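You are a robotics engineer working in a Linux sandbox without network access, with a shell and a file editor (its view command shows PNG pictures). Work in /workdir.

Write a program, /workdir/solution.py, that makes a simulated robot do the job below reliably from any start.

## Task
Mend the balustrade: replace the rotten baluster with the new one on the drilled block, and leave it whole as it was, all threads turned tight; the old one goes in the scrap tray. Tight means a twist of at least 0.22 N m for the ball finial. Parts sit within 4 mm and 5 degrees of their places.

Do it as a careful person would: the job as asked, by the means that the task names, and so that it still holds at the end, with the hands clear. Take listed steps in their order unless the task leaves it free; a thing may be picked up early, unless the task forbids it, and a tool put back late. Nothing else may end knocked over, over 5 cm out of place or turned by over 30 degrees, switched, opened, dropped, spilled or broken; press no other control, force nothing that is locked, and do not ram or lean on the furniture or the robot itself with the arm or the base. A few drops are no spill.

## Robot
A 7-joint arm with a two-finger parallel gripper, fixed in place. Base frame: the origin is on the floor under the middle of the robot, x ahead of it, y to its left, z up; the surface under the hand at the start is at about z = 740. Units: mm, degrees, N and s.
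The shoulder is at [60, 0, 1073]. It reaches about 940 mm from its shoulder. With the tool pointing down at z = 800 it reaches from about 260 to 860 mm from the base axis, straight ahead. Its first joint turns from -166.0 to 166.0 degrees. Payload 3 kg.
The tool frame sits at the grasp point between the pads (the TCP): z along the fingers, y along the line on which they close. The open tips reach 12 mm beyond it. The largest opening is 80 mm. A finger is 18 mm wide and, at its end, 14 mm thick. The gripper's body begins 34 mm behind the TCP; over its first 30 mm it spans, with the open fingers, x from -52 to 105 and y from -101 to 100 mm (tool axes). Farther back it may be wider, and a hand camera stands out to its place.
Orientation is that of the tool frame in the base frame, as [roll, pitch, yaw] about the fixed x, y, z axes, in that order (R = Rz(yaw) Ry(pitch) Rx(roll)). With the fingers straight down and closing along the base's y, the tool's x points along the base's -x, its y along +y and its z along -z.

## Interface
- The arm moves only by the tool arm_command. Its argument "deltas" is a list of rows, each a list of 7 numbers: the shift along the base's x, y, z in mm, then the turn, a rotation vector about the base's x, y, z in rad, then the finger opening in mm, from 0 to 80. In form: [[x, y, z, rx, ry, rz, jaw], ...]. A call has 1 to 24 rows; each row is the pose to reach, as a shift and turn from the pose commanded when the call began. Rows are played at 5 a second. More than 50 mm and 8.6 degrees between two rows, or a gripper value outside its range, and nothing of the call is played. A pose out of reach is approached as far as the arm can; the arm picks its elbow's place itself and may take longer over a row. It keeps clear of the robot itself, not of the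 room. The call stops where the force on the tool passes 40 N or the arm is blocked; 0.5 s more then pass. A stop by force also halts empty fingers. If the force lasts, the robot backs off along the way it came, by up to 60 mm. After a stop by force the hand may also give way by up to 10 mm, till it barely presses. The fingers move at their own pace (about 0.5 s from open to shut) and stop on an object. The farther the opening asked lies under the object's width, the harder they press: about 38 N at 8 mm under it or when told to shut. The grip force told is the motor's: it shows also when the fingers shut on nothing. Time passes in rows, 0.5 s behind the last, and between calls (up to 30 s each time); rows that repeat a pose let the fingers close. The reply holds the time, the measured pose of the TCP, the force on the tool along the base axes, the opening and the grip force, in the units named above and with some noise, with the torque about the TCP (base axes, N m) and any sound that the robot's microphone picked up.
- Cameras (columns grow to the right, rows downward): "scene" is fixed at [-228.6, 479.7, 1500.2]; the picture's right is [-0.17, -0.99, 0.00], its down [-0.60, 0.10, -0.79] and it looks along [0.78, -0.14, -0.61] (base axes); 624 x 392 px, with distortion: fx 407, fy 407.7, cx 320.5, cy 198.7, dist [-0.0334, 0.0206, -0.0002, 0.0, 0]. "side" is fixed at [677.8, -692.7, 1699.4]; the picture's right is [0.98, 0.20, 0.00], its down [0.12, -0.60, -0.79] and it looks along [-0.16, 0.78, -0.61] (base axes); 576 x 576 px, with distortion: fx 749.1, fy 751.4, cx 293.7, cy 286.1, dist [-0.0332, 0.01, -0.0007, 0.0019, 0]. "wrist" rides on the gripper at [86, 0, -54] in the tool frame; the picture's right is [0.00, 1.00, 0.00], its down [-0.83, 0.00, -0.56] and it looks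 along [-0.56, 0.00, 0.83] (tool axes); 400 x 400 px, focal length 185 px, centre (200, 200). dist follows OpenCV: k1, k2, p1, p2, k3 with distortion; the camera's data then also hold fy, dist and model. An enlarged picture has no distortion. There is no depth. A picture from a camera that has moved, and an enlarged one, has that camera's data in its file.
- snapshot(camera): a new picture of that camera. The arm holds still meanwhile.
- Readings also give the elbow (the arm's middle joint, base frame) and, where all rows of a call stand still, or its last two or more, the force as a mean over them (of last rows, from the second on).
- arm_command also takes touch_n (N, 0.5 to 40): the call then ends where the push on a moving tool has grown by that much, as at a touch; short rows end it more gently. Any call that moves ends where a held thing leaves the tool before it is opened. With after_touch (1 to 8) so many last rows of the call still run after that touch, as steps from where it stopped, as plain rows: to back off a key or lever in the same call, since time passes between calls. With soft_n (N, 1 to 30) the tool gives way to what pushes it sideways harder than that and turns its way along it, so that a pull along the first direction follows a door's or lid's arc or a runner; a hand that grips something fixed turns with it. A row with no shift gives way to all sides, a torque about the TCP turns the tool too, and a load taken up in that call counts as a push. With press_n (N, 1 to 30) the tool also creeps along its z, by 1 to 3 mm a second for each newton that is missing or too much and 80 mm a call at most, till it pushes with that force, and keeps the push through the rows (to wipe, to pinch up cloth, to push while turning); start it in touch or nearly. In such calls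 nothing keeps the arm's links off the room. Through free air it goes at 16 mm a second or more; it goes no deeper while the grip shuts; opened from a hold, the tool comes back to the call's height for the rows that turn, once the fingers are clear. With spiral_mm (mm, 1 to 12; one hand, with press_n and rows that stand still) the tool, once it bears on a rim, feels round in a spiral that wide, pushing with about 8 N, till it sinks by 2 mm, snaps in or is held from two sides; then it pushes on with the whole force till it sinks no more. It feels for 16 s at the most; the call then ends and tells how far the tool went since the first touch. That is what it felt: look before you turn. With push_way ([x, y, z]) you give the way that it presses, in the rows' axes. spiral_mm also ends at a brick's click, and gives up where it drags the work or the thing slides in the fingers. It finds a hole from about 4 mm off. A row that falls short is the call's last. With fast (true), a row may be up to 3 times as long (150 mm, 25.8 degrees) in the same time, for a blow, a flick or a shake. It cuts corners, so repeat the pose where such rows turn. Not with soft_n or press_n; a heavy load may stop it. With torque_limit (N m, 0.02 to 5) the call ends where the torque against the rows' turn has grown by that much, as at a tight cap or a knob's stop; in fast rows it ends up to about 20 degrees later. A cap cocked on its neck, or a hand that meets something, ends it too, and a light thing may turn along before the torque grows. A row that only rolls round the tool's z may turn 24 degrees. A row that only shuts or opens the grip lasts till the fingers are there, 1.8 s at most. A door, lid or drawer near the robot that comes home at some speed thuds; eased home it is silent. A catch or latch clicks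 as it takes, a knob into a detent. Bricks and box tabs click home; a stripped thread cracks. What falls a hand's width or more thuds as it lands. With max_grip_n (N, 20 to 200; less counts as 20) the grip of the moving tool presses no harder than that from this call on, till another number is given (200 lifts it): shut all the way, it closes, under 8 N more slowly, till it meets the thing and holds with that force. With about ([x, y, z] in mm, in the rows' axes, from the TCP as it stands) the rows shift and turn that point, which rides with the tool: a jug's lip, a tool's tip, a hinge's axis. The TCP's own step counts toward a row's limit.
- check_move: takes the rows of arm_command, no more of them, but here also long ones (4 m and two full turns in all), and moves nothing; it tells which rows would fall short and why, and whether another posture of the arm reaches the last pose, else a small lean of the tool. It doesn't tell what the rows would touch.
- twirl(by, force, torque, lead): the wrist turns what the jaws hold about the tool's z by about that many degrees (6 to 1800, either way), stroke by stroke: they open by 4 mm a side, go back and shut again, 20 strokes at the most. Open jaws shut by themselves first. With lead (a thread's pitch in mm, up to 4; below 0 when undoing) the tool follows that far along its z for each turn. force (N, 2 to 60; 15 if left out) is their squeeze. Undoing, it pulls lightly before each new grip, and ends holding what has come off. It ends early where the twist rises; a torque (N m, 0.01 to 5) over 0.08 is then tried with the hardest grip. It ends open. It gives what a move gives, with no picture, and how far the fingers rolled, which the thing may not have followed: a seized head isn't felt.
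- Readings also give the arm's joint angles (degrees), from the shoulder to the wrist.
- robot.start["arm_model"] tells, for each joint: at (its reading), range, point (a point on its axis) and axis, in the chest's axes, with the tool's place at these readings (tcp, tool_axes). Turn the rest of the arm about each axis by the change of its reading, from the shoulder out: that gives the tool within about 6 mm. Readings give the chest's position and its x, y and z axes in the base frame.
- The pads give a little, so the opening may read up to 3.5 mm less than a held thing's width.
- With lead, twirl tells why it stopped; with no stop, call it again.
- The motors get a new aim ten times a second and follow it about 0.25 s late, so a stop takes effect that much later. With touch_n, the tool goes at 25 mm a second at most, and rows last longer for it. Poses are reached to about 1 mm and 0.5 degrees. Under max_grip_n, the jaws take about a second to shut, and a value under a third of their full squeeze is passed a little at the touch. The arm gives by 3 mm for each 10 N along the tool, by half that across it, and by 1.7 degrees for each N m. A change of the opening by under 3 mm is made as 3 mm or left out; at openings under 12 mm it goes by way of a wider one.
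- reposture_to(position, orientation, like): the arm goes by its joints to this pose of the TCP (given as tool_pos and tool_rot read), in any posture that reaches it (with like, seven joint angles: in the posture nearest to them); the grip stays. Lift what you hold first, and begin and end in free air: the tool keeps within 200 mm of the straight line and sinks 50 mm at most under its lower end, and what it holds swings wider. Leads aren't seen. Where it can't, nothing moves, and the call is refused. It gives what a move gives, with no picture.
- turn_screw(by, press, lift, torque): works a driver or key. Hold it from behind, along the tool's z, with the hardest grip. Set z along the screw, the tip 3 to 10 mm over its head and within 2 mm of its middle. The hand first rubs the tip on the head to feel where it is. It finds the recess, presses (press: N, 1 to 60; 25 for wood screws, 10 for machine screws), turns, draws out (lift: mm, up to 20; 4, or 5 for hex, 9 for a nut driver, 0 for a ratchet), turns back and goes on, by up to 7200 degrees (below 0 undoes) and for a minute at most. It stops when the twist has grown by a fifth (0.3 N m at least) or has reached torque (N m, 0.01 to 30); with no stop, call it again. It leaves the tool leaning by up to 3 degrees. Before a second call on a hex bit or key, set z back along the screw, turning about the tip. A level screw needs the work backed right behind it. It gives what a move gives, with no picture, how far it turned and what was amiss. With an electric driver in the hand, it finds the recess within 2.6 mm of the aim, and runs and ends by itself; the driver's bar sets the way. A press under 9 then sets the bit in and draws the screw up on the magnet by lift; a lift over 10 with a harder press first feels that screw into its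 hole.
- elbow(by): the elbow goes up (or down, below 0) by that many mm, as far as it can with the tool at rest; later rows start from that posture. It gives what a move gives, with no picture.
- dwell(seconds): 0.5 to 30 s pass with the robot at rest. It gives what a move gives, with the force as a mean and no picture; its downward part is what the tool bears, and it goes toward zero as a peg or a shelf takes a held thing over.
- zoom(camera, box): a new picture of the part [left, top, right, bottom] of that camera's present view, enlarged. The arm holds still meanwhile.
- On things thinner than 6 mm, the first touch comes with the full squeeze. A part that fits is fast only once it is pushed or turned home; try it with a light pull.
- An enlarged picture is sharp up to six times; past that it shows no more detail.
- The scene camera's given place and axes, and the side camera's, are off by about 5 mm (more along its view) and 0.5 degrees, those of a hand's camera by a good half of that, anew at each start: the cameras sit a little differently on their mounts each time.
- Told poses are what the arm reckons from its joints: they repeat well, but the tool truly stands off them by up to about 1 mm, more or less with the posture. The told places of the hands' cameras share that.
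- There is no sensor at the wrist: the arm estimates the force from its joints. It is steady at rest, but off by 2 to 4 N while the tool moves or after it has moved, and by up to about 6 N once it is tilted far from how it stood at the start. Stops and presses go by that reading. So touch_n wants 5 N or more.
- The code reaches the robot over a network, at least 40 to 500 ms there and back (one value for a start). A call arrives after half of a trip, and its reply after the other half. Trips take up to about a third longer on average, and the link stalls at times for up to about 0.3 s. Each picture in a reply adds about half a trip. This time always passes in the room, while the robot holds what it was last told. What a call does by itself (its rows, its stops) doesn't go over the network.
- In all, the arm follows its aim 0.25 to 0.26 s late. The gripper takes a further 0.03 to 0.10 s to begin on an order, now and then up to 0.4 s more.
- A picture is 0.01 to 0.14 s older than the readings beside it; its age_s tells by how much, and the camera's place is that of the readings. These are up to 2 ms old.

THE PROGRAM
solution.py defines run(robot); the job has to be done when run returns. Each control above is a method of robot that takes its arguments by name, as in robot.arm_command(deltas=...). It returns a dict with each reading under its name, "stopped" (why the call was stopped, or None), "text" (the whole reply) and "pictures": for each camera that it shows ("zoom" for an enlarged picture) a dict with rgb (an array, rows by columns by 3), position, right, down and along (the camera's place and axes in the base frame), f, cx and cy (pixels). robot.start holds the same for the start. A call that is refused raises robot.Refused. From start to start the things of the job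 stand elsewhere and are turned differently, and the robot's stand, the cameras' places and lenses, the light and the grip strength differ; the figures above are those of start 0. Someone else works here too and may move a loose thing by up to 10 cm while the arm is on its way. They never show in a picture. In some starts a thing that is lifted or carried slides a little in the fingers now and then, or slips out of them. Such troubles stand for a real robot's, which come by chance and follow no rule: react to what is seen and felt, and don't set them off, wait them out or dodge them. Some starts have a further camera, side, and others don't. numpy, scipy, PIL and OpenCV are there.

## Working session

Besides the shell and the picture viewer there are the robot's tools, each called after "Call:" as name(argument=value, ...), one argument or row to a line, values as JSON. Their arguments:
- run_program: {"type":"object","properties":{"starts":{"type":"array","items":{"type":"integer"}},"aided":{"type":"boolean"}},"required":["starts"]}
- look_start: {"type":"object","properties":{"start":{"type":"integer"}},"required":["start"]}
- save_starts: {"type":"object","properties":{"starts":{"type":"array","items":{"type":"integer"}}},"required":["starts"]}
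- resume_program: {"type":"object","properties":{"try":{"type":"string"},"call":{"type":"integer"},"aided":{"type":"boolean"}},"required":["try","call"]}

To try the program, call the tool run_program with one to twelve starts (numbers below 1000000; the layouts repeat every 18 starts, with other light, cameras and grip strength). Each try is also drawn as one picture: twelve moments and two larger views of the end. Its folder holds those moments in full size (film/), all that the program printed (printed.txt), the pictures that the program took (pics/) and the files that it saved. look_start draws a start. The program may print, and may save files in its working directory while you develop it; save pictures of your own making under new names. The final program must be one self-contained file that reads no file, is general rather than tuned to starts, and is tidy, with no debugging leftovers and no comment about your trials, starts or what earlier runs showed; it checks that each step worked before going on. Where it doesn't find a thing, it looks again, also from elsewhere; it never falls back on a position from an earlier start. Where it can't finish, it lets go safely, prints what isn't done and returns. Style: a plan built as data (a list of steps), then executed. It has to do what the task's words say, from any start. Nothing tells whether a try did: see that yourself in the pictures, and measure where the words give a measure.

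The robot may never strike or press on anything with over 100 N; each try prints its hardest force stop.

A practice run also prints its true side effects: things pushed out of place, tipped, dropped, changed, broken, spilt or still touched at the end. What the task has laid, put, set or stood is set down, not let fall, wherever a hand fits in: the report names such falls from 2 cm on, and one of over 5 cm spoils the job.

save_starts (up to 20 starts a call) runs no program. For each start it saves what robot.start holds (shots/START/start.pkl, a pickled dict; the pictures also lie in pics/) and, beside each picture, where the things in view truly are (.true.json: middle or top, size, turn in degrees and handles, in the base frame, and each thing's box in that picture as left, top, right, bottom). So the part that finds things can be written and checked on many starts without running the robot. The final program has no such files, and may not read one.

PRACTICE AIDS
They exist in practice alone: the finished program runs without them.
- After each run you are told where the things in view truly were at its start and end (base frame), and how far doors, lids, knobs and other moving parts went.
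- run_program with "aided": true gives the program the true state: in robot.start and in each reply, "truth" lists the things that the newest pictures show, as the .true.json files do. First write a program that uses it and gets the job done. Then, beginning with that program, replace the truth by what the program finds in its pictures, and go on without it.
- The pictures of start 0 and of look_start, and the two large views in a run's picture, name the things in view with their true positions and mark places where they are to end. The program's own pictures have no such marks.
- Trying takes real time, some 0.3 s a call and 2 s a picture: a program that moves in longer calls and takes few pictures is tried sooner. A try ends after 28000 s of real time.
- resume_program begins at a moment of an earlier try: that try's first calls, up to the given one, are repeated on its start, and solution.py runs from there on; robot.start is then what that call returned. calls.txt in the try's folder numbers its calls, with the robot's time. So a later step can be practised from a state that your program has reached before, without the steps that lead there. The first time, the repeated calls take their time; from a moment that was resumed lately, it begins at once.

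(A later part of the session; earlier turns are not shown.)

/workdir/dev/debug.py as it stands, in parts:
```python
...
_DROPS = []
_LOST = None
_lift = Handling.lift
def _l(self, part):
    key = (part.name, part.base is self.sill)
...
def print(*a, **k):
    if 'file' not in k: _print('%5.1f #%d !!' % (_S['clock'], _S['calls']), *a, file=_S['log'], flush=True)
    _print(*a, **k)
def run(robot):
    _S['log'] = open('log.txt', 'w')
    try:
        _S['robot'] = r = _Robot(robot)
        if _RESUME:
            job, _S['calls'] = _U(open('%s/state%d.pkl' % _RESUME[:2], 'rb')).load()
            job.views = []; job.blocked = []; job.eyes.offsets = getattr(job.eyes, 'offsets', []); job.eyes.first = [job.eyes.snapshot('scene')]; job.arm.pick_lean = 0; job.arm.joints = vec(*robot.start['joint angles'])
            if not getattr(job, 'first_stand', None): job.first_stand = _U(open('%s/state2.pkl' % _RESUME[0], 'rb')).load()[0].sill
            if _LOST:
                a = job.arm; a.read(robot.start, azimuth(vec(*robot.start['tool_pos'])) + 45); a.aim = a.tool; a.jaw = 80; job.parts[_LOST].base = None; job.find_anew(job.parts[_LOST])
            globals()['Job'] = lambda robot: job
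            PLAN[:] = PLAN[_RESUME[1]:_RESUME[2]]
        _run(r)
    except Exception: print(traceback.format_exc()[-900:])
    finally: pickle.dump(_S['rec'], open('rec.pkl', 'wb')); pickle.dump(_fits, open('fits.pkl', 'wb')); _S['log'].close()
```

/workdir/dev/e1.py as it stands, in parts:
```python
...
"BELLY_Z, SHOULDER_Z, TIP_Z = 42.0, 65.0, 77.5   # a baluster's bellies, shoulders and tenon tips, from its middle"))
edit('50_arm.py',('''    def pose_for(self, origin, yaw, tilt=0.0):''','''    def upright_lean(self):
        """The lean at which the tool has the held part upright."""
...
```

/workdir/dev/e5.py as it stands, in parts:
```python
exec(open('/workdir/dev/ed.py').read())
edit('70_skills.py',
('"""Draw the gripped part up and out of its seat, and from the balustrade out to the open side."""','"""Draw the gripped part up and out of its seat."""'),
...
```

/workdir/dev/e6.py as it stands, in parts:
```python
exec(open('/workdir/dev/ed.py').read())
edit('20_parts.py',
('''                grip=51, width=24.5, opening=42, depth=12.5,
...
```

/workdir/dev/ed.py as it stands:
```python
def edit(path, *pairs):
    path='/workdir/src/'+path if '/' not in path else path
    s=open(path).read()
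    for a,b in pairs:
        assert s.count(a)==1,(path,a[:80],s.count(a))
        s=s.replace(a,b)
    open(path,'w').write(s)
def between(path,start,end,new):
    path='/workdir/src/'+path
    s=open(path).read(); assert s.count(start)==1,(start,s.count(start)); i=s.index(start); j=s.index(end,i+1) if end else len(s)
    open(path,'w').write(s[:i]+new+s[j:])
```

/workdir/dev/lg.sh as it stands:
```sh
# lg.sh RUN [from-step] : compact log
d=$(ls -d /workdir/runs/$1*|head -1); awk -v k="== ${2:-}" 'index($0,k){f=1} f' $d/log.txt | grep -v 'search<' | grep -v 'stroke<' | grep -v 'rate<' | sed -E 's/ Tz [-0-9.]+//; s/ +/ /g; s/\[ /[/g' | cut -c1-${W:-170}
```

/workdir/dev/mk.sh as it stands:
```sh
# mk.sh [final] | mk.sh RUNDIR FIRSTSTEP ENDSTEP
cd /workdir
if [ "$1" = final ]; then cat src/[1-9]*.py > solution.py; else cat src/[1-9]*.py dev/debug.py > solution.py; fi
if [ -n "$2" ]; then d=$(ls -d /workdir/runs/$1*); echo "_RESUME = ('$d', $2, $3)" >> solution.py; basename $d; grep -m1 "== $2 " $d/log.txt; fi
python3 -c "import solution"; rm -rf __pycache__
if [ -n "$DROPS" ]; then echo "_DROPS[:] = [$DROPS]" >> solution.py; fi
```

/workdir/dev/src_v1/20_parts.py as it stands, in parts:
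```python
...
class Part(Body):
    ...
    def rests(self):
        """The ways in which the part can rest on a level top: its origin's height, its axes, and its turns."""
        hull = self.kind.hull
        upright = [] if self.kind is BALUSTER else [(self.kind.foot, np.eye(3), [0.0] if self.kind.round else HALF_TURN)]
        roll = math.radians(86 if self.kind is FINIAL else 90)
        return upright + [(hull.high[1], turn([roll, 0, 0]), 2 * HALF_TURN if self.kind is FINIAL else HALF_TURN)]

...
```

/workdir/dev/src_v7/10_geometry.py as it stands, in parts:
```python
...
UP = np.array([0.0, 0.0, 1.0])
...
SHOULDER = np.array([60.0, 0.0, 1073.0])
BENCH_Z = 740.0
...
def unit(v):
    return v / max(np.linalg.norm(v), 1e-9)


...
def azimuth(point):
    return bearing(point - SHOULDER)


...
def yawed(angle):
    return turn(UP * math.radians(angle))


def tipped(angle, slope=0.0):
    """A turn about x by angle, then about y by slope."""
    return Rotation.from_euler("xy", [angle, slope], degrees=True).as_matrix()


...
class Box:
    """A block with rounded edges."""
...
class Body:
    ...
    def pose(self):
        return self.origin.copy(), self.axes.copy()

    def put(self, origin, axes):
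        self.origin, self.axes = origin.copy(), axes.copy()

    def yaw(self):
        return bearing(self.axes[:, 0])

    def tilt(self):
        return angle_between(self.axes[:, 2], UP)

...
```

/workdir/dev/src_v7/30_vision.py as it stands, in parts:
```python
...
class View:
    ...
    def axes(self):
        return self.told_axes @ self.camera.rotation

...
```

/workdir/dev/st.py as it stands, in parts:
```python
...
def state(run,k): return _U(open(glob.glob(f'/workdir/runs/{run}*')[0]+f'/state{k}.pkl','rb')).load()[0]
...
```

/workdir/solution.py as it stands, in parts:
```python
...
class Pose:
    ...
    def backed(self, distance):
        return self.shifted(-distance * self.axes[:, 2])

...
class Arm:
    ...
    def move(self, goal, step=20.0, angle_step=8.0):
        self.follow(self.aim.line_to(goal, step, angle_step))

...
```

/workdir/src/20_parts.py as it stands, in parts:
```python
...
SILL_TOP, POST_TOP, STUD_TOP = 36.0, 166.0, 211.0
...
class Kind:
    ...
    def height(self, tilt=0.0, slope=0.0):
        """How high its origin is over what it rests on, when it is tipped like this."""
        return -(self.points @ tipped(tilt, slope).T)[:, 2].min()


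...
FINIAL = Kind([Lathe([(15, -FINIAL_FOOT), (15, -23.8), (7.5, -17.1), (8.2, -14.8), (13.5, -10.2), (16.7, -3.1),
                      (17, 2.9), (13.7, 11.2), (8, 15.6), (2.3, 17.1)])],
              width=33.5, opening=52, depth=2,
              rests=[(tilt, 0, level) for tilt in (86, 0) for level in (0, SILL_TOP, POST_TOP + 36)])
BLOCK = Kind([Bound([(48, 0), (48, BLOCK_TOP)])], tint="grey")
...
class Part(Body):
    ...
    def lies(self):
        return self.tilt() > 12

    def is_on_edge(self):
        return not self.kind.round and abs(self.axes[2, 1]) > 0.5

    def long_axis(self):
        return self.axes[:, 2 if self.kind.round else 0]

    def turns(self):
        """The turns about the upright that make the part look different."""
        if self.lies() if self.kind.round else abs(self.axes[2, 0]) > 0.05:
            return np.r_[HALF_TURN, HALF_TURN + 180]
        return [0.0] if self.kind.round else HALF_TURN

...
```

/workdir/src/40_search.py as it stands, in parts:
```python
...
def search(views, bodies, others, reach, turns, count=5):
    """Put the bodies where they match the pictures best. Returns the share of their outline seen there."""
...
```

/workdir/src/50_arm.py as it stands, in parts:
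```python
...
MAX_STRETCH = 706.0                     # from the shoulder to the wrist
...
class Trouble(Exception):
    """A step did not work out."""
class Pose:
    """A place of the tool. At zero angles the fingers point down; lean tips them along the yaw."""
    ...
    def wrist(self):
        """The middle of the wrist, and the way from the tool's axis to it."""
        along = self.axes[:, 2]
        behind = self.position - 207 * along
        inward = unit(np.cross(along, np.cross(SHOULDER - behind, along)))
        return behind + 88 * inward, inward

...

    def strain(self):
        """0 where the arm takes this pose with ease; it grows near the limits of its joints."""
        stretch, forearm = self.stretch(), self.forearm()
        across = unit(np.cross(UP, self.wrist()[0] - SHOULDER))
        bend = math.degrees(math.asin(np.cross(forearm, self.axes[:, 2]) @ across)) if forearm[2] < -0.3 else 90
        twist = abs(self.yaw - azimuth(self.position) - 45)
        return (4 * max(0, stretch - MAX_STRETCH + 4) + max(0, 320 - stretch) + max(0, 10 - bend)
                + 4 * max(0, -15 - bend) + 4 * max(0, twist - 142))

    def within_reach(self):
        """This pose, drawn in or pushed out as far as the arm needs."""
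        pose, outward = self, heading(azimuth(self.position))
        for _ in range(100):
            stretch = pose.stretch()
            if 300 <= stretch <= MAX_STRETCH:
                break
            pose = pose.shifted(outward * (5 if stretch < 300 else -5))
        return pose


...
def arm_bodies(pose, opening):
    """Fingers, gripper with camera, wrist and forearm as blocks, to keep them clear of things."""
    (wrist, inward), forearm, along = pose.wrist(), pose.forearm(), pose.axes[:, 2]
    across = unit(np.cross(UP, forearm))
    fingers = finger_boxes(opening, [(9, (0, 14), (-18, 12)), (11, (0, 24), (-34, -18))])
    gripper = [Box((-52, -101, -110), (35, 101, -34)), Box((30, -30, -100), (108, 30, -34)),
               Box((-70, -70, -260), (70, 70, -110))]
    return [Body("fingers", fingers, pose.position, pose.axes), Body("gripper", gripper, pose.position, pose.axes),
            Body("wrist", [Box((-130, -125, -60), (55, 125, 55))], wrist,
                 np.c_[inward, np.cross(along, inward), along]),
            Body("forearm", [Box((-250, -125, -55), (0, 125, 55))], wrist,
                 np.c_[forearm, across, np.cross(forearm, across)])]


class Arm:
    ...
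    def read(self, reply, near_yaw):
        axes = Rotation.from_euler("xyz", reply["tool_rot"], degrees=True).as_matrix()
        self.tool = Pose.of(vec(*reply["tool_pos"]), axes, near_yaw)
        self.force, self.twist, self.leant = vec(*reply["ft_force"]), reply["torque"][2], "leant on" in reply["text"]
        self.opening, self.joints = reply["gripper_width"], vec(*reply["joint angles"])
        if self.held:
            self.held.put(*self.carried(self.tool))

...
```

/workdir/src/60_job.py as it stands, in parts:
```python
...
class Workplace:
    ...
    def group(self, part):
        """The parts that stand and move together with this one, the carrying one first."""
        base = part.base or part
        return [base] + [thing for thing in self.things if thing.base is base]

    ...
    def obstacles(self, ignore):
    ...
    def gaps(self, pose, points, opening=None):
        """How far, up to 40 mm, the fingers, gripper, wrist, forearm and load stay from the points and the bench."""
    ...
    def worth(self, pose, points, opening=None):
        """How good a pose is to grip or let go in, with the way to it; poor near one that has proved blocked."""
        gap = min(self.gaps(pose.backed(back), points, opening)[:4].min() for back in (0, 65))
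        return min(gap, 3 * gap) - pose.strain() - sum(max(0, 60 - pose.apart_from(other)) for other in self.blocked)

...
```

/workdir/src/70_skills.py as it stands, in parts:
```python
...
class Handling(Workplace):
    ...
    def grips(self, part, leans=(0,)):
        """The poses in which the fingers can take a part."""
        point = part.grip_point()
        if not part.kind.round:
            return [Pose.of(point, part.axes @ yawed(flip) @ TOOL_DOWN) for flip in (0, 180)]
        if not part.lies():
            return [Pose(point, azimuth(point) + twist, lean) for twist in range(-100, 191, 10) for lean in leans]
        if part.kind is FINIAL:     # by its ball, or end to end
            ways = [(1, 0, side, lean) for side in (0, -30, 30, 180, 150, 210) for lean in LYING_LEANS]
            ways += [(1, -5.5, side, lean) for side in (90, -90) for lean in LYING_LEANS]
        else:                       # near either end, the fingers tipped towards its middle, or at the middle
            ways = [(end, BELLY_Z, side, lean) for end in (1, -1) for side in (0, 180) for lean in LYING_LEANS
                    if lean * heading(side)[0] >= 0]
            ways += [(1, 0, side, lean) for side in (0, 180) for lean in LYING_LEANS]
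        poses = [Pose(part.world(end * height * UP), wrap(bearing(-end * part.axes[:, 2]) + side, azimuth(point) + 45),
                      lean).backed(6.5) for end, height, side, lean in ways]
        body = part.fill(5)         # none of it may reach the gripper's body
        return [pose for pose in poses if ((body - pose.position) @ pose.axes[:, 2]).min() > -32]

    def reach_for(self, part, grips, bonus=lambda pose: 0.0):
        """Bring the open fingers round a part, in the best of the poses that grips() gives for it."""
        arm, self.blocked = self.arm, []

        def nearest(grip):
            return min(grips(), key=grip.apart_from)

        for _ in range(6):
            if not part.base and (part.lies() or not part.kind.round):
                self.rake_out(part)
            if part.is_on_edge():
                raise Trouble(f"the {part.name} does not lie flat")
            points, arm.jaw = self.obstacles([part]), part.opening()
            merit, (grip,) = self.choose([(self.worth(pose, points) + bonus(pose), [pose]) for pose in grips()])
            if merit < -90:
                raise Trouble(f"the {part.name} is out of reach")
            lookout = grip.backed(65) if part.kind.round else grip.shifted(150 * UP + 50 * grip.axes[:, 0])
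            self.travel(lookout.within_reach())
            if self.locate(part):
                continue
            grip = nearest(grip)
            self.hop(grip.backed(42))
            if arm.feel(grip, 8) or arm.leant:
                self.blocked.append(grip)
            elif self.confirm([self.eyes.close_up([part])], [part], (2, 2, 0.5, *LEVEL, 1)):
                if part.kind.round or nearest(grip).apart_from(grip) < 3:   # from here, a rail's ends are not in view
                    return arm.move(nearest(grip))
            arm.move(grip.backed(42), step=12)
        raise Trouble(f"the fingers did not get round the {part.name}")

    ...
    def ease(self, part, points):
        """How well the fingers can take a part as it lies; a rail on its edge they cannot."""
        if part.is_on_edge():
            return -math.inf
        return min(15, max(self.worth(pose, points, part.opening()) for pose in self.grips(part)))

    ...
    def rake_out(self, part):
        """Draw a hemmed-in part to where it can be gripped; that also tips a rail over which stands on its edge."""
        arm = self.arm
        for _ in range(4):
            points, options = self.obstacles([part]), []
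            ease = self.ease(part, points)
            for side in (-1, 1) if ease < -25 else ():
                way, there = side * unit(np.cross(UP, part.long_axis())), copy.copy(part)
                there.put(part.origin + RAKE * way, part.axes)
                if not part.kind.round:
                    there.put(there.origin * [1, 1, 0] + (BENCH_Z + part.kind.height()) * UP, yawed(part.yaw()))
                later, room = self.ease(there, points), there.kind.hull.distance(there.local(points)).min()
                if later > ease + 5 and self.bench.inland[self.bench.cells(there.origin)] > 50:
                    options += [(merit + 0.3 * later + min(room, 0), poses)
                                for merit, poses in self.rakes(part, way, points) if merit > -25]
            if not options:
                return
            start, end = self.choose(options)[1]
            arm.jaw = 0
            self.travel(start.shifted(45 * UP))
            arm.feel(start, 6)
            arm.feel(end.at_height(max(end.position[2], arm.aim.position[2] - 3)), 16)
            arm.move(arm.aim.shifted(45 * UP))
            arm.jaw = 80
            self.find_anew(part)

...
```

View /workdir/dev/m.png

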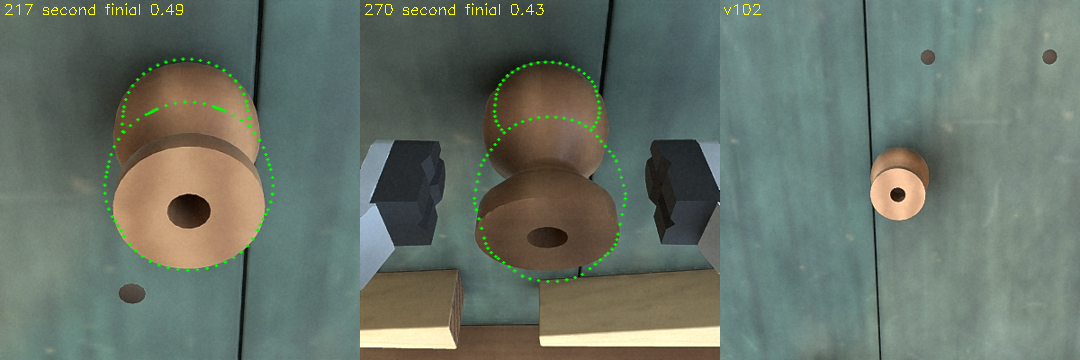

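```bash
cd /workdir && W=140 sh dev/lg.sh 078_start407 7 | grep 'fit\|!!\|choose\|==' | grep -v "find_anew v.* sill" | sed -n '1,22p'; echo ...;  W=140 sh dev/lg.sh 078_start407 12 | grep 'fit\|!!\|choose\|==' | grep -v "find_anew v.* sill" | head -48
```

```text
407.2 #201 == 7 lay the rotten baluster in the tray
407.2 #202 choose reach_for 13 [-109.3 0. 0. ]
416.7 #206 fit44 confirm<locate v34 sill 5 0.90 [669.8 -227.4 738.9] yaw 133.8 tilt 0.1 d [-0.4 -0.8 -0. ] 
416.7 #206 fit45 confirm<locate v34 rotten baluster 1 0.82 [651.3 -208. 839.8] yaw 133.8 tilt 0.2 d [-0. 0.1 -0.1] 
420.7 #209 fit46 confirm<reach_for v35 rotten baluster 1 0.93 [651.2 -208.6 839.2] yaw 133.8 tilt 0.1 d [-0.1 -0.7 -0.6] 
429.9 #215 !! lay the rotten baluster in the tray: dropped rotten baluster at [586. -270. 932.]
571.0 #254 !! lay the rotten baluster in the tray: the rotten baluster is not to be found
638.7 #270 == 7 lay the rotten baluster in the tray
638.7 #271 choose reach_for 17 [44.5 24. 0. ]
654.7 #273 fit160 confirm<locate v59 rotten baluster 1 0.87 [627.5 -247.9 785.1] yaw 131.7 tilt 56.4 d [0.7 -0.4 -0.2] 
658.6 #276 fit161 confirm<reach_for v60 rotten baluster 1 0.88 [627.3 -247.5 785. ] yaw 131.6 tilt 56.6 d [-0.2 0.3 -0.1] 
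672.4 #282 fit162 confirm<locate v61 tray 1 0.84 [607.5 101.6 737.8] yaw 89.8 tilt 0.0 d [0.9 -0.2 -1.8] 
672.4 #283 fit163 check_hold<lay_in_tray v62 rotten baluster 1 0.89 [538.6 88.7 1175.3] yaw 100.0 tilt 91.4 d [0.1 0. 0.3] 
672.4 #284 choose lay_in_tray 40 [179.7 -9.3 0.4]
678.7 #286 fit164 confirm<locate v63 tray 1 0.81 [605.6 98.9 741.6] yaw 89.6 tilt 0.0 d [-2. -2.7 3.8] 
678.7 #287 fit165 check_hold<lay_in_tray v64 rotten baluster 1 0.81 [607.8 101.4 811.3] yaw -91.1 tilt 89.8 d [-0.2 -0.1 -0.6] 
692.5 #294 fit166 confirm<scrap v65 rotten baluster 1 0.89 [606.3 101.8 754.1] yaw 88.8 tilt 90.0 d [0.8 2.9 -4.5] 
692.5 #294 == 8 put the new baluster in
692.5 #295 choose reach_for 78 [-134.6 0. 0. ]
700.2 #298 fit167 confirm<locate v66 new baluster 2 0.84 [583.9 -516.7 828.2] yaw -0.0 tilt 0.0 d [1.4 -2. -0.4] 
704.1 #301 fit168 confirm<reach_for v67 new baluster 1 0.83 [583.5 -517.3 827.7] yaw -0.0 tilt 0.1 d [-0.4 -0.6 -0.5] 
709.9 #305 choose seat_yaw 13 [-106.3 0. -0.1]
...
1037.8 #488 == 12 screw the first finial tight
1037.8 #489 choose reach_for 20 [-18.3 24. 0. ]
1045.5 #491 fit244 confirm<locate v108 first finial 1 0.92 [691.8 -416.4 756.6] yaw -108.4 tilt 85.9 d [-1.6 -0.7 -0.4] 
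1050.8 #495 choose reach_for -15 [-108.4 -22. 0. ]
1060.3 #498 fit245 confirm<locate v109 first finial 1 0.90 [693.2 -416.2 758. ] yaw -108.6 tilt 85.9 d [1.4 0.2 1.5] 
1064.4 #501 fit246 confirm<reach_for v110 first finial 1 0.96 [693.6 -415.8 757.8] yaw -108.9 tilt 85.8 d [0.4 0.4 -0.2] 
1070.2 #505 choose parking -16 [-124.3 -21.9 0. ]
1087.9 #507 fit247 check_hold<set_down v111 first finial 1 0.93 [659.4 -410.2 811.1] yaw -124.8 tilt 86.2 d [-0.6 -0.3 -1. ] 
1115.3 #523 choose reach_for 20 [-3.9 24. 0. ]
1122.2 #525 fit265 confirm<locate v117 first finial 1 0.95 [657.9 -410.5 756.7] yaw -123.4 tilt 86.2 d [-2.1 -1.1 -0.5] 
1126.1 #528 fit266 confirm<reach_for v118 first finial 1 0.93 [659. -410.3 756.1] yaw -123.7 tilt 86.6 d [1.1 0.3 -0.7] 
1131.7 #532 choose parking 142 [-6.4 23.5 0.4]
1149.8 #534 fit267 check_hold<set_down v119 first finial 1 0.90 [619.2 -409.9 811.7] yaw -126.0 tilt 86.2 d [0.2 0.4 0.1] 
1177.3 #549 choose reach_for 50 [-35.5 24. 0. ]
1184.7 #551 fit285 confirm<locate v125 first finial 1 0.92 [619.6 -410.4 756.7] yaw -125.6 tilt 86.1 d [-0.8 -0.1 0.1] 
1190.0 #556 choose reach_for 13 [114.4 12. 0. ]
1196.2 #558 fit286 confirm<locate v126 first finial 1 0.97 [620.6 -411.7 757.6] yaw -125.4 tilt 86.1 d [1.1 -1.2 1. ] 
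1200.1 #561 fit287 confirm<reach_for v127 first finial 1 0.95 [620.8 -411.4 756.5] yaw -125.5 tilt 86.6 d [0.2 0.2 -1.1] 
1206.0 #565 choose parking -2 [90.7 12.6 0.4]
1232.0 #568 fit288 check_hold<set_down v128 first finial 1 0.94 [759.7 10.3 811.5] yaw -149.4 tilt 86.2 d [-0.2 0.2 -0.2] 
1260.0 #583 choose reach_for -6 [-30.2 12. 0. ]
1272.0 #586 fit308 confirm<locate v134 first finial 1 0.96 [760.3 10.8 756.7] yaw -149.6 tilt 86.1 d [-0.6 -0.6 0.8] 
1276.0 #589 fit309 confirm<reach_for v135 first finial 1 0.95 [760.9 11. 756.1] yaw -149.6 tilt 86.5 d [0.6 0.2 -0.6] 
1281.6 #593 choose parking 140 [-6.3 11.5 0.3]
1305.2 #596 fit310 check_hold<set_down v136 first finial 1 0.92 [620.5 -410.2 811.9] yaw -126.3 tilt 86.0 d [0.2 0.1 0. ] 
1332.6 #610 !! screw the first finial tight: the first finial does not stand
1332.6 #610 == 12 screw the first finial tight
1332.6 #611 choose reach_for 49 [-36.1 24. 0. ]
1339.7 #613 fit328 confirm<locate v142 first finial 1 0.92 [620.4 -409.7 756.1] yaw -126.4 tilt 86.2 d [-0.5 -0.2 0.7] 
1345.1 #617 choose reach_for 12 [113.6 12. 0. ]
1350.7 #619 fit329 confirm<locate v143 first finial 1 0.95 [620.8 -411. 757.7] yaw -125.9 tilt 86.2 d [0.4 -1.3 1.6] 
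1354.7 #622 fit330 confirm<reach_for v144 first finial 1 0.94 [621. -411.1 756.4] yaw -126.1 tilt 86.6 d [0.2 -0.1 -1.3] 
1360.3 #626 choose parking 1 [90.7 12.6 0.3]
1383.5 #629 fit331 check_hold<set_down v145 first finial 1 0.94 [759.5 10.5 811.5] yaw -150.0 tilt 86.3 d [-0.1 0.4 -0.1] 
1410.7 #644 choose reach_for -6 [-30.5 12. 0. ]
1422.4 #647 fit351 confirm<locate v151 first finial 1 0.96 [759.6 10.3 757. ] yaw -150.2 tilt 86.1 d [-1. -0.9 1. ] 
1426.5 #650 fit352 confirm<reach_for v152 first finial 1 0.95 [760.2 10.1 756.2] yaw -150.3 tilt 86.5 d [0.6 -0.2 -0.8] 
1432.2 #654 choose parking 147 [25.6 11.5 0.3]
1454.4 #657 fit353 check_hold<set_down v153 first finial 1 0.92 [660.3 -410.6 811.4] yaw -94.7 tilt 86.2 d [0. 0.1 -0. ] 
1482.7 #672 choose reach_for 58 [-4.9 24. 0. ]
1488.9 #674 fit371 confirm<locate v159 first finial 1 0.92 [658.8 -410.5 756.6] yaw -95.0 tilt 86.1 d [-1.9 -0.9 -0.5] 
1492.8 #677 fit372 confirm<reach_for v160 first finial 1 0.85 [660.1 -410.4 756. ] yaw -94.9 tilt 86.1 d [1.3 0.1 -0.5] 
1498.5 #681 choose parking 134 [-124.4 -56. -0. ]
1510.3 #684 fit373 check_hold<set_down v161 first finial 1 0.88 [659.4 -411.3 826.1] yaw 145.7 tilt 12.4 d [-0.1 -0.7 1.2] 
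1539.1 #700 choose reach_for 26 [-4.7 22. 0. ]
1545.9 #702 fit391 confirm<locate v167 first finial 1 0.96 [655.2 -412.8 768.6] yaw -0.0 tilt 0.1 d [-1.4 -0.1 0.3] 
1549.9 #705 fit392 confirm<reach_for v168 first finial 1 0.92 [655.2 -413.1 768.9] yaw -0.0 tilt 0.1 d [-0.1 -0.3 0.3] 
1554.8 #709 choose parking 160 [4.7 22. -0. ]
```

```bash
cd /workdir && grep "#49[2-6] \|#55[2-6] \|#61[4-7] " runs/078_start407/log.txt | cut -c1-230; grep -n "^493:\|^55[34]:" runs/078_start407/calls.txt; grep -n "leant" runs/078_start407/log.txt | cut -c1-60 | head
```

```text
1046.7 #492    hop<reach_for<take 2  [ 673.3 -410.3  801.8] F [-0.6 -1.  -0.1] Tz 0.17 w 64.4   J -32 47 0 96 25 14 -37 sw 3
1049.4 #493    reach_for<take<stand_up 9 {'touch_n': 8} [ 688.9 -415.3  762.5] F [-2.2  0.1 -1.1] Tz 0.03 w 64.4   the forearm leant on something, up to 17 N J -32 54 0 89 25 13 -37 sw 4
1050.8 #494    move<reach_for<take 4  [ 673.2 -409.8  801.1] F [-0.9 -1.7 -2.3] Tz 0.02 w 64.4   the forearm leant on something, up to 5 N J -32 47 0 96 25 13 -37 sw 3
1050.8 #495    choose reach_for -15 [-108.4  -22.     0. ]
1057.8 #496    hop<travel<reach_for 24  [ 671.  -431.2 1000.9] F [-1.5  0.  -0.1] Tz 0.02 w 64.4   J -32 51 -16 52 32 88 60 sw 17
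1185.8 #552    hop<reach_for<take 2  [ 603.1 -399.4  801.2] F [-0.9 -0.3 -0.9] Tz 0.1 w 63.6   J -16 42 -15 109 51 8 -39 sw 17
1188.6 #553    reach_for<take<stand_up 9 {'touch_n': 8} [ 617.2 -408.6  763.1] F [-0.7 -0.9 -1.1] Tz 0.01 w 63.6   the forearm leant on something, up to 11 N J -19 49 -13 103 51 7 -40 sw 17
1190.0 #554    move<reach_for<take 4  [ 603.1 -399.2  801. ] F [-1.3 -1.1 -0.8] Tz 0.2 w 63.6   the forearm leant on something, up to 6 N J -16 42 -15 109 50 8 -39 sw 16
1190.0 #555    check nd (1 is at the shoulder); short by 1.0 mm and 19.0 degrees; another posture of the arm reaches the last pose)
1190.0 #556    choose reach_for 13 [114.4  12.    0. ]
1340.9 #614    hop<reach_for<take 2  [ 604.3 -398.2  801.1] F [-1.  -0.6  0.4] Tz 0.02 w 64.4   J -18 42 -13 110 47 7 -36 sw 15
1343.7 #615    reach_for<take<stand_up 9 {'touch_n': 8} [ 618.3 -408.4  762.5] F [ 0.1 -0.6 -2.5] Tz -0.05 w 64.4   the forearm leant on something, up to 12 N J -20 49 -11 103 47 6 -36 sw 15
1345.1 #616    move<reach_for<take 4  [ 604.9 -397.8  800.5] F [-1.1  0.1 -2.2] Tz 0.02 w 64.4   the forearm leant on something, up to 5 N J -18 42 -13 110 46 6 -35 sw 15
1345.1 #617    choose reach_for 12 [113.6  12.    0. ]
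660:1049.4 #493    reach_for<take<stand_up 9 {'touch_n': 8} 
661:1050.8 #494    move<reach_for<take 4  [ 673.2 -409.8  80
744:1188.6 #553    reach_for<take<stand_up 9 {'touch_n': 8} 
745:1190.0 #554    move<reach_for<take 4  [ 603.1 -399.2  80
834:1343.7 #615    reach_for<take<stand_up 9 {'touch_n': 8} 
835:1345.1 #616    move<reach_for<take 4  [ 604.9 -397.8  80
```

```bash
cd /workdir && grep -h "leant" runs/0[67]*/log.txt | sed -E 's/Tz.*w [0-9.]+//; s/F \[[^]]*\]//; s/ +/ /g' | cut -c1-190; grep -l leant runs/0[67]*/log.txt; ls runs/078_start407/film runs/078_start407/pics | head -30; python3 dev/vf.py 078_start407 400 3 v104 v105 v121
```

```text
439.7 #194 set_down<recover<g 10 {'touch_n': 6} [ 643.1 -352. 763.1] 
441.1 #195 set_down<recover<g 5 {'touch_n': 6} [ 646.5 -353. 762.7] 
442.4 #196 move<set_down<recover 3 [ 645.9 -353.2 810.5] 
934.1 #466 reach_for<take<stand_up 9 {'touch_n': 8} [624.4 245.3 766.5] 
935.4 #468 move<reach_for<take 1 [624.7 247. 765.9] 
936.4 #469 recover<g<attempt 1 [625. 245.6 765.6] 
944.5 #475 reach_for<take<stand_up 9 {'touch_n': 8} [624.6 245.9 765.2] 
945.7 #477 move<reach_for<take 1 [624.8 246.8 765.2] 
946.8 #478 recover<g<attempt 1 [624.1 245.9 764.9] 
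948.3 #479 move<recover<g 4 [609. 232.6 801.3] 
1049.4 #493 reach_for<take<stand_up 9 {'touch_n': 8} [ 688.9 -415.3 762.5] 
1050.8 #494 move<reach_for<take 4 [ 673.2 -409.8 801.1] 
1188.6 #553 reach_for<take<stand_up 9 {'touch_n': 8} [ 617.2 -408.6 763.1] 
1190.0 #554 move<reach_for<take 4 [ 603.1 -399.2 801. ] 
1343.7 #615 reach_for<take<stand_up 9 {'touch_n': 8} [ 618.3 -408.4 762.5] 
1345.1 #616 move<reach_for<take 4 [ 604.9 -397.8 800.5] 
runs/067_start137/log.txt
runs/072_start311/log.txt
runs/078_start407/log.txt
runs/078_start407/film:
00_0s.png
01_56s.png
02_96s.png
03_165s.png
04_265s.png
05_370s.png
06_596s.png
07_783s.png
08_967s.png
09_1223s.png
10_1452s.png
11_1779s.png

runs/078_start407/pics:
000_scene.json
000_scene.png
000_side.json
000_side.png
000_wrist.json
000_wrist.png
003_wrist.json
003_wrist.png
006_wrist.json
006_wrist.png
008_wrist.json
008_wrist.png
011_wrist.json
011_wrist.png
013_wrist.json
```

View /workdir/runs/078_start407/film.png

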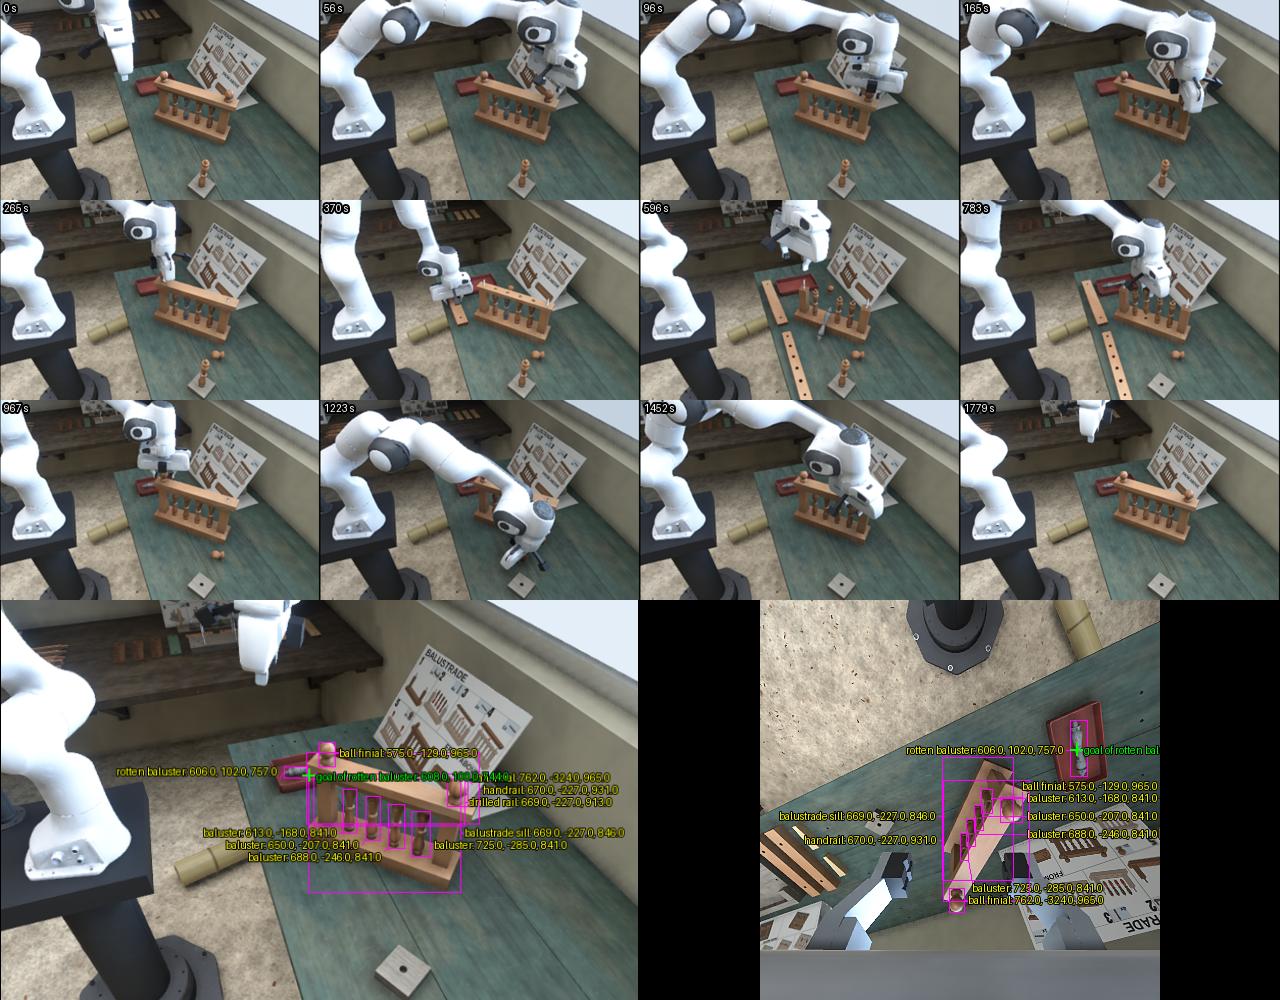

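```bash
cd /workdir && cat > dev/x_leant.py <<'E'
import glob,re,collections
T=collections.defaultdict(lambda:[0,0])
for f in glob.glob('/workdir/runs/0[5-7]*/log.txt'):
    for l in open(f):
        m=re.search(r' J (-?\d+) (-?\d+) (-?\d+) (-?\d+) (-?\d+) (-?\d+) (-?\d+)',l)
        if not m: continue
        J=list(map(int,m.groups()))
        if 'leant' in l: print(f[14:26],J,re.search(r'the \w+ leant[^J]*',l).group(0)[:50])
        if J[5]<24: e=T[(J[5]//4*4,int(J[6]//30*30))]; e[0]+=1; e[1]+='leant' in l
for j6 in range(-4,24,4): print('%3d'%j6,' '.join('%7s'%('%d/%d'%(T[j6,j7][1],T[j6,j7][0]) if T[j6,j7][0] else '.') for j7 in range(-210,150,30)))
print('   ',' '.join('%7d'%j for j in range(-210,150,30)))
E
python3 dev/x_leant.py
```

```text
078_start407 [-32, 54, 0, 89, 25, 13, -37] the forearm leant on something, up to 17 N 
078_start407 [-32, 47, 0, 96, 25, 13, -37] the forearm leant on something, up to 5 N 
078_start407 [-19, 49, -13, 103, 51, 7, -40] the forearm leant on something, up to 11 N 
078_start407 [-16, 42, -15, 109, 50, 8, -39] the forearm leant on something, up to 6 N 
078_start407 [-20, 49, -11, 103, 47, 6, -36] the forearm leant on something, up to 12 N 
078_start407 [-18, 42, -13, 110, 46, 6, -35] the forearm leant on something, up to 5 N 
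067_start137 [-13, 51, -20, 91, 23, 42, 6] the forearm leant on something, up to 41 N 
067_start137 [-14, 51, -19, 91, 24, 41, 5] the forearm leant on something, up to 42 N 
067_start137 [-13, 46, -21, 93, 22, 45, 6] the forearm leant on something, up to 7 N 
072_start311 [34, 40, -4, 114, 77, 6, -84] the forearm leant on something, up to 24 N 
072_start311 [34, 40, -4, 114, 77, 6, -84] the forearm leant on something, up to 25 N 
072_start311 [33, 40, -3, 114, 78, 6, -85] the forearm leant on something, up to 25 N 
072_start311 [34, 40, -4, 114, 77, 6, -84] the forearm leant on something, up to 17 N 
072_start311 [33, 40, -4, 114, 77, 6, -84] the forearm leant on something, up to 22 N 
072_start311 [33, 40, -3, 114, 78, 5, -85] the forearm leant on something, up to 22 N 
072_start311 [35, 32, -6, 121, 73, 7, -81] the forearm leant on something, up to 22 N 
057_start125 [21, 39, -25, 120, 37, 27, 9] the forearm leant on something, up to 27 N 
 -4       .       .       .     0/2     0/8       .     0/1       .     0/2     0/6       .       .
  0       .       .       .     0/5    0/23     0/4     0/1     0/2     0/9     0/3       .       .
  4       .       .       .     0/8    7/53    3/31     0/1     0/3     0/5     0/9    0/16       .
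  8       .     0/2       .     0/9    0/29    1/36    0/14     0/7     0/8     0/6    0/22       .
 12       .     0/6    0/10    0/29    0/48    2/52    0/29    0/21    0/25     0/3    0/18       .
 16       .     0/7    0/25    0/24    0/36    0/64    0/43    0/43    0/34    0/31    0/26       .
 20     0/6    0/31    0/43    0/33    0/44    0/43    0/30    0/75    0/53    0/42    0/29       .
       -210    -180    -150    -120     -90     -60     -30       0      30      60      90     120
```

```bash
cd /workdir && cat > dev/e7.py <<'E'
exec(open('/workdir/dev/ed.py').read())
between('50_arm.py','    def strain(self):','    def within_reach','''    def bend(self):
        """How far the wrist has to bend in the plane of the arm; near 0 it may turn out to either side."""
        forearm, across = self.forearm(), unit(np.cross(UP, self.wrist()[0] - SHOULDER))
        return math.degrees(math.asin(np.cross(forearm, self.axes[:, 2]) @ across)) if forearm[2] < -0.3 else 90.0

    def strain(self):
        """0 where the arm takes this pose with ease; it grows near the limits of its joints."""
        stretch, bend, twist = self.stretch(), self.bend(), abs(self.yaw - azimuth(self.position) - 45)
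        return (4 * max(0, stretch - MAX_STRETCH + 4) + max(0, 320 - stretch) + max(0, 10 - bend)
                + 4 * max(0, -15 - bend) + 4 * max(0, twist - 142))

''')
edit('50_arm.py',
('''    across = unit(np.cross(UP, forearm))
    fingers =''','''    across, wide = unit(np.cross(UP, forearm)), np.interp(pose.bend(), (5, 20), (170, 125))
    fingers ='''),
('Box((-130, -125, -60), (55, 125, 55))','Box((-130, -wide, -60), (55, wide, 55))'),
('Box((-250, -125, -55), (0, 125, 55))','Box((-250, -wide, -55), (0, wide, 55))'))
edit('20_parts.py',
('''    def is_on_edge(self):
        return not self.kind.round and abs(self.axes[2, 1]) > 0.5

    def long_axis(self):
        return self.axes[:, 2 if self.kind.round else 0]
''','''    def is_upended(self):
        """Whether a rail stands on its edge, or a finial on its ball."""
        return self.kind is FINIAL and self.tilt() > 150 or not self.kind.round and abs(self.axes[2, 1]) > 0.5

    def long_axis(self):
        return self.axes[:, 2 if self.kind.round and not self.is_upended() else 0]
'''),
('if self.lies() if self.kind.round else abs(self.axes[2, 0]) > 0.05:','if abs(self.axes[2, 2]) < 0.98 if self.kind.round else abs(self.axes[2, 0]) > 0.05:'),
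('for tilt in (86, 0) for level in (0, SILL_TOP, POST_TOP + 36)]','for tilt in (86, 0, 180) for level in (0, SILL_TOP, POST_TOP + 36)]'))
edit('70_skills.py',
('''            if part.is_on_edge():
                raise Trouble(f"the {part.name} does not lie flat")''','''            if part.is_upended():
                raise Trouble(f"the {part.name} is upended")'''),
('''as it lies; a rail on its edge they cannot."""
        if part.is_on_edge():''','''as it lies."""
        if part.is_upended():'''),
('that also tips a rail over which stands on its edge.','that also tips an upended one over.'),
('''                if not part.kind.round:
                    there.put(there.origin * [1, 1, 0] + (BENCH_Z + part.kind.height()) * UP, yawed(part.yaw()))
''','''                if part.is_upended() or not part.kind.round:
                    flat = part.kind.rests[0][0]
                    there.put(there.origin * [1, 1, 0] + (BENCH_Z + part.kind.height(flat)) * UP,
                              yawed(part.yaw()) @ tipped(flat))
'''))
E
python3 dev/e7.py; grep -n "is_on_edge" src/*.py; sed -n '/^def tipped/,/^def swing/p;/^class Body/,/^def move_together/p' src/10_geometry.py; cat > dev/t407.py <<'E'
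exec(open('/workdir/dev/st.py').read())
j=state('078_start407',12); j.blocked=[]; p=j.parts['first finial']; pts=j.obstacles([p])
for ps in (Pose((688.9,-415.3,762.5),-18.3,24),Pose((617.2,-408.6,763.1),-35.5,24),Pose((656,-410,763.1),-3.9,24),Pose((656,-410,763.1),-4.9,24)): print('%.0f'%ps.bend(),j.gaps(ps,pts,64),j.worth(ps,pts,64))
E
python3 dev/t407.py
```

```text
def tipped(angle, slope=0.0):
    """A turn about x by angle, then about y by slope."""
    return Rotation.from_euler("xy", [angle, slope], degrees=True).as_matrix()


def swing(a, b):
class Body:
    """A rigid thing: solids in its own frame, with that frame's origin and axes in the base frame."""

    def __init__(self, name, solids, origin=(0, 0, 0), axes=None, tint="wood"):
        self.name, self.solids, self.tint = name, solids, tint
        self.origin, self.axes = vec(*origin), np.eye(3) if axes is None else axes

    def at(self, origin, axes):
        return Body(self.name, self.solids, origin, axes, self.tint)

    def world(self, local):
        return self.origin + np.asarray(local, float) @ self.axes.T

    def local(self, world):
        return (world - self.origin) @ self.axes

    def pose(self):
        return self.origin.copy(), self.axes.copy()

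    def put(self, origin, axes):
        self.origin, self.axes = origin.copy(), axes.copy()

    def yaw(self):
        return bearing(self.axes[:, 0])

    def tilt(self):
        return angle_between(self.axes[:, 2], UP)

    def edges(self, eye, spacing):
        eye = self.local(eye)
        rows = np.vstack([np.zeros((0, 7))] + [e for s in self.solids for e in s.edges(eye, spacing)])
        return edge_rows(self.world(rows[:, :3]), rows[:, 3:6] @ self.axes.T, rows[:, 6])

    def blocks(self, points, eye):
        points, eye = self.local(points), self.local(eye)
        return np.any([s.blocks(points, eye) for s in self.solids], axis=0)

    def fill(self, spacing):
        return self.world(np.vstack([s.fill(spacing) for s in self.solids]))


def move_together(bodies, pivot, shift, rotation):
11 [ 23.35  -3.02 -23.31 -10.64] -69.9333668092205
1 [ 22.24  28.83 -19.27  -5.69] -66.35170292846425
11 [27.48 20.42  6.32 13.07] 6.31503216370324
11 [27.16 20.96  4.36 11.22] 4.362190632660514
```

```bash
cd /workdir && cat > dev/multi.py <<'E'
"""multi.py RUN:END ... : build that resumes each run right after its last drop/slip (or RUN:END:N for the N-th)"""
import sys,glob,re,subprocess
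subprocess.run(['sh','/workdir/dev/mk.sh'])
T={}
for a in sys.argv[1:]:
    r,end,*n=a.split(':'); d=glob.glob('/workdir/runs/%s*'%r)[0]; k=None; ev=[]
    for l in open(d+'/log.txt'):
        m=re.match(r' *([\d.]+) #(\d+) == (\d+)',l)
        if m: k=int(m.group(3))
        m=re.match(r' *([\d.]+) #(\d+) !! .*: (?:dropped (.*) at|the (.*) slipped out)',l)
        if m: ev.append((float(m.group(1)),int(m.group(2)),k,m.group(3) or m.group(4)))
    t,c,k,name=ev[int(n[0]) if n else -1]; T[t]=((d,k,int(end)),name); print(d.split('/')[-1],'call',c,'step',k,name)
open('/workdir/solution.py','a').write('_TABLE = %r\n'%T)
E
python3 - <<'E'
s=open('/workdir/dev/debug.py').read()
s=s.replace("_LOST = None\n","_LOST = None\n_TABLE = None\n")
s=s.replace("""        if _RESUME:
""","""        global _RESUME, _LOST
        if _TABLE: _RESUME, _LOST = _TABLE[min(_TABLE, key=lambda t: abs(t - robot.start['clock']))]
        if _RESUME:
""").replace("job.parts[_LOST].base = None; job.find_anew","job.parts[_LOST].base = None; job.parts[_LOST].fallen = True; a.move(a.aim.backed(45)); job.find_anew")
s=s.replace("job.views = []; job.blocked = []","job.views = []; job.blocked = []")
open('/workdir/dev/debug.py','w').write(s)
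E
python3 dev/multi.py 078_start404:9 078_start408:12 078_start410:8 078_start411:8 078_start412:9 078_start415:8; python3 -c "import solution"; rm -rf __pycache__
```

```text
078_start404 call 293 step 8 new baluster
078_start408 call 403 step 11 second finial
078_start410 call 209 step 7 rotten baluster
078_start411 call 221 step 7 rotten baluster
078_start412 call 234 step 8 new baluster
078_start415 call 310 step 7 rotten baluster
```

Call:
resume_program(
  try="078_start404",
  call=293,
)

```text
start 404: the program ran to its end; ended at 699 s after 38 calls; force stops 0; side effects: none; picture: runs/079_start404/film.png
truly, at the start (base frame, mm): balustrade sill middle [715.0, 324.0, 846.0], turned -88.0 degrees; baluster middle [713.0, 405.0, 841.0], turned -88.0 degrees; baluster middle [533.0, 134.0, 829.0], turned -11.0 degrees; baluster middle [716.0, 297.0, 841.0], turned -88.0 degrees; baluster middle [718.0, 243.0, 841.0], turned -88.0 degrees; drilled rail middle [715.0, 324.0, 913.0], turned -88.0 degrees; handrail middle [715.0, 324.0, 931.0], turned -88.0 degrees; ball finial middle [711.0, 459.0, 965.0], turned -88.0 degrees; ball finial middle [720.0, 189.0, 965.0], turned -88.0 degrees; rotten baluster middle [715.0, 351.0, 841.0], turned -88.0 degrees; scrap tray top [253.0, 536.0, 744.0], turned -45.0 degrees
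truly, at the end (base frame, mm): balustrade sill middle [714.0, 325.0, 846.0], turned -88.0 degrees; baluster middle [712.0, 406.0, 841.0], turned -88.0 degrees; baluster middle [714.0, 352.0, 841.0], turned 4.0 degrees; baluster middle [715.0, 298.0, 841.0], turned -88.0 degrees; baluster middle [717.0, 244.0, 841.0], turned -88.0 degrees; drilled rail middle [438.0, 291.0, 747.0], turned 167.0 degrees; handrail middle [761.0, 10.0, 751.0], turned -109.0 degrees; ball finial middle [383.0, 406.0, 756.0], turned -68.0 degrees; ball finial middle [650.0, 193.0, 763.0], turned 33.0 degrees; rotten baluster middle [248.0, 532.0, 757.0], turned 135.0 degrees; scrap tray top [254.0, 536.0, 744.0], turned -45.0 degrees; drilled block middle [533.0, 134.0, 752.0], turned -11.0 degrees; leaflet middle [442.0, 690.0, 873.0], turned -49.0 degrees
The balustrade is mended.
```

Call:
resume_program(
  try="078_start408",
  call=403,
)

```text
start 408: the program ran to its end; ended at 1155 s after 227 calls; force stops 1, the hardest at 40 N; side effects: none; picture: runs/080_start408/film.png
truly, at the start (base frame, mm): balustrade sill middle [516.0, 411.0, 846.0], turned -75.0 degrees; baluster middle [495.0, 490.0, 841.0], turned -75.0 degrees; baluster middle [721.0, 227.0, 829.0], turned -67.0 degrees; baluster middle [523.0, 385.0, 841.0], turned -75.0 degrees; baluster middle [537.0, 333.0, 841.0], turned -75.0 degrees; drilled rail middle [516.0, 411.0, 913.0], turned -75.0 degrees; handrail middle [516.0, 411.0, 931.0], turned -75.0 degrees; ball finial middle [481.0, 542.0, 965.0], turned -75.0 degrees; ball finial middle [551.0, 281.0, 965.0], turned -75.0 degrees; rotten baluster middle [509.0, 437.0, 841.0], turned -75.0 degrees; scrap tray top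 [289.0, 571.0, 744.0], turned -45.0 degrees; scrap tray middle [289.0, 571.0, 755.0], turned -45.0 degrees
truly, at the end (base frame, mm): balustrade sill middle [514.0, 412.0, 846.0], turned -75.0 degrees; baluster middle [493.0, 490.0, 841.0], turned -72.0 degrees; baluster middle [507.0, 438.0, 841.0], turned 106.0 degrees; baluster middle [521.0, 386.0, 841.0], turned -70.0 degrees; baluster middle [535.0, 334.0, 841.0], turned -74.0 degrees; drilled rail middle [514.0, 412.0, 913.0], turned -75.0 degrees; handrail middle [514.0, 413.0, 931.0], turned -75.0 degrees; ball finial middle [478.0, 542.0, 965.0], turned 79.0 degrees; ball finial middle [638.0, 305.0, 763.0], turned 48.0 degrees; rotten baluster middle [285.0, 570.0, 757.0], turned 135.0 degrees; scrap tray top [289.0, 571.0, 744.0], turned -45.0 degrees; leaflet middle [580.0, 705.0, 873.0], turned -47.0 degrees; scrap tray middle [289.0, 571.0, 755.0], turned -45.0 degrees
The second finial is tight; it held 0.47 N m.
The balustrade is mended.
```

Call:
resume_program(
  try="078_start410",
  call=209,
)

```text
start 410: the program ran to its end; ended at 650 s after 47 calls; force stops 0; side effects: none; picture: runs/081_start410/film.png
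truly, at the start (base frame, mm): balustrade sill middle [536.0, 243.0, 846.0], turned 4.0 degrees; baluster middle [456.0, 237.0, 841.0], turned 4.0 degrees; baluster middle [675.0, -28.0, 829.0], turned -70.0 degrees; baluster middle [563.0, 245.0, 841.0], turned 4.0 degrees; baluster middle [617.0, 249.0, 841.0], turned 4.0 degrees; drilled rail middle [536.0, 243.0, 913.0], turned 4.0 degrees; handrail middle [536.0, 243.0, 931.0], turned 4.0 degrees; ball finial middle [402.0, 233.0, 965.0], turned 4.0 degrees; ball finial middle [671.0, 253.0, 965.0], turned 4.0 degrees; rotten baluster middle [509.0, 241.0, 841.0], turned 4.0 degrees; scrap tray top [324.0, 465.0, 744.0], turned -45.0 degrees; scrap tray middle [324.0, 465.0, 755.0], turned -45.0 degrees
truly, at the end (base frame, mm): balustrade sill middle [536.0, 243.0, 846.0], turned 4.0 degrees; baluster middle [455.0, 237.0, 841.0], turned 4.0 degrees; baluster middle [675.0, -28.0, 829.0], turned -70.0 degrees; baluster middle [563.0, 245.0, 841.0], turned 4.0 degrees; baluster middle [616.0, 249.0, 841.0], turned 4.0 degrees; drilled rail middle [241.0, 591.0, 747.0], turned 43.0 degrees; handrail middle [801.0, 89.0, 751.0], turned -83.0 degrees; ball finial middle [480.0, 450.0, 763.0], turned -20.0 degrees; ball finial middle [700.0, 89.0, 763.0], turned 43.0 degrees; rotten baluster middle [319.0, 464.0, 757.0], turned -44.0 degrees; scrap tray top [324.0, 465.0, 744.0], turned -45.0 degrees; scrap tray middle [324.0, 465.0, 755.0], turned -45.0 degrees; leaflet middle [625.0, 584.0, 873.0], turned -36.0 degrees
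The balustrade is mended.
```

Call:
resume_program(
  try="078_start415",
  call=310,
)

```text
start 415: the program ran to its end; ended at 830 s after 38 calls; force stops 0; side effects: none; picture: runs/082_start415/film.png
truly, at the start (base frame, mm): balustrade sill middle [782.0, 310.0, 846.0], turned -61.0 degrees; baluster middle [743.0, 381.0, 841.0], turned -61.0 degrees; baluster middle [522.0, 147.0, 829.0], turned -54.0 degrees; baluster middle [796.0, 287.0, 841.0], turned -61.0 degrees; baluster middle [822.0, 239.0, 841.0], turned -61.0 degrees; drilled rail middle [782.0, 310.0, 913.0], turned -61.0 degrees; handrail middle [782.0, 310.0, 931.0], turned -61.0 degrees; ball finial middle [716.0, 428.0, 965.0], turned -61.0 degrees; ball finial middle [848.0, 192.0, 965.0], turned -61.0 degrees; rotten baluster middle [769.0, 334.0, 841.0], turned -61.0 degrees; scrap tray top [452.0, 442.0, 744.0], turned -26.0 degrees
truly, at the end (base frame, mm): balustrade sill middle [782.0, 312.0, 846.0], turned -61.0 degrees; baluster middle [742.0, 382.0, 841.0], turned -60.0 degrees; baluster middle [522.0, 147.0, 829.0], turned -54.0 degrees; baluster middle [795.0, 288.0, 841.0], turned -60.0 degrees; baluster middle [821.0, 241.0, 841.0], turned -60.0 degrees; drilled rail middle [220.0, 430.0, 747.0], turned 119.0 degrees; handrail middle [720.0, 49.0, 751.0], turned -86.0 degrees; ball finial middle [321.0, 551.0, 763.0], turned 122.0 degrees; ball finial middle [555.0, -7.0, 756.0], turned -40.0 degrees; rotten baluster middle [452.0, 437.0, 757.0], turned -27.0 degrees; scrap tray top [452.0, 442.0, 744.0], turned -26.0 degrees; scrap tray middle [452.0, 442.0, 755.0], turned -26.0 degrees; drilled block middle [522.0, 147.0, 752.0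], turned -54.0 degrees; leaflet middle [534.0, 738.0, 873.0], turned -36.0 degrees
The balustrade is mended.
```

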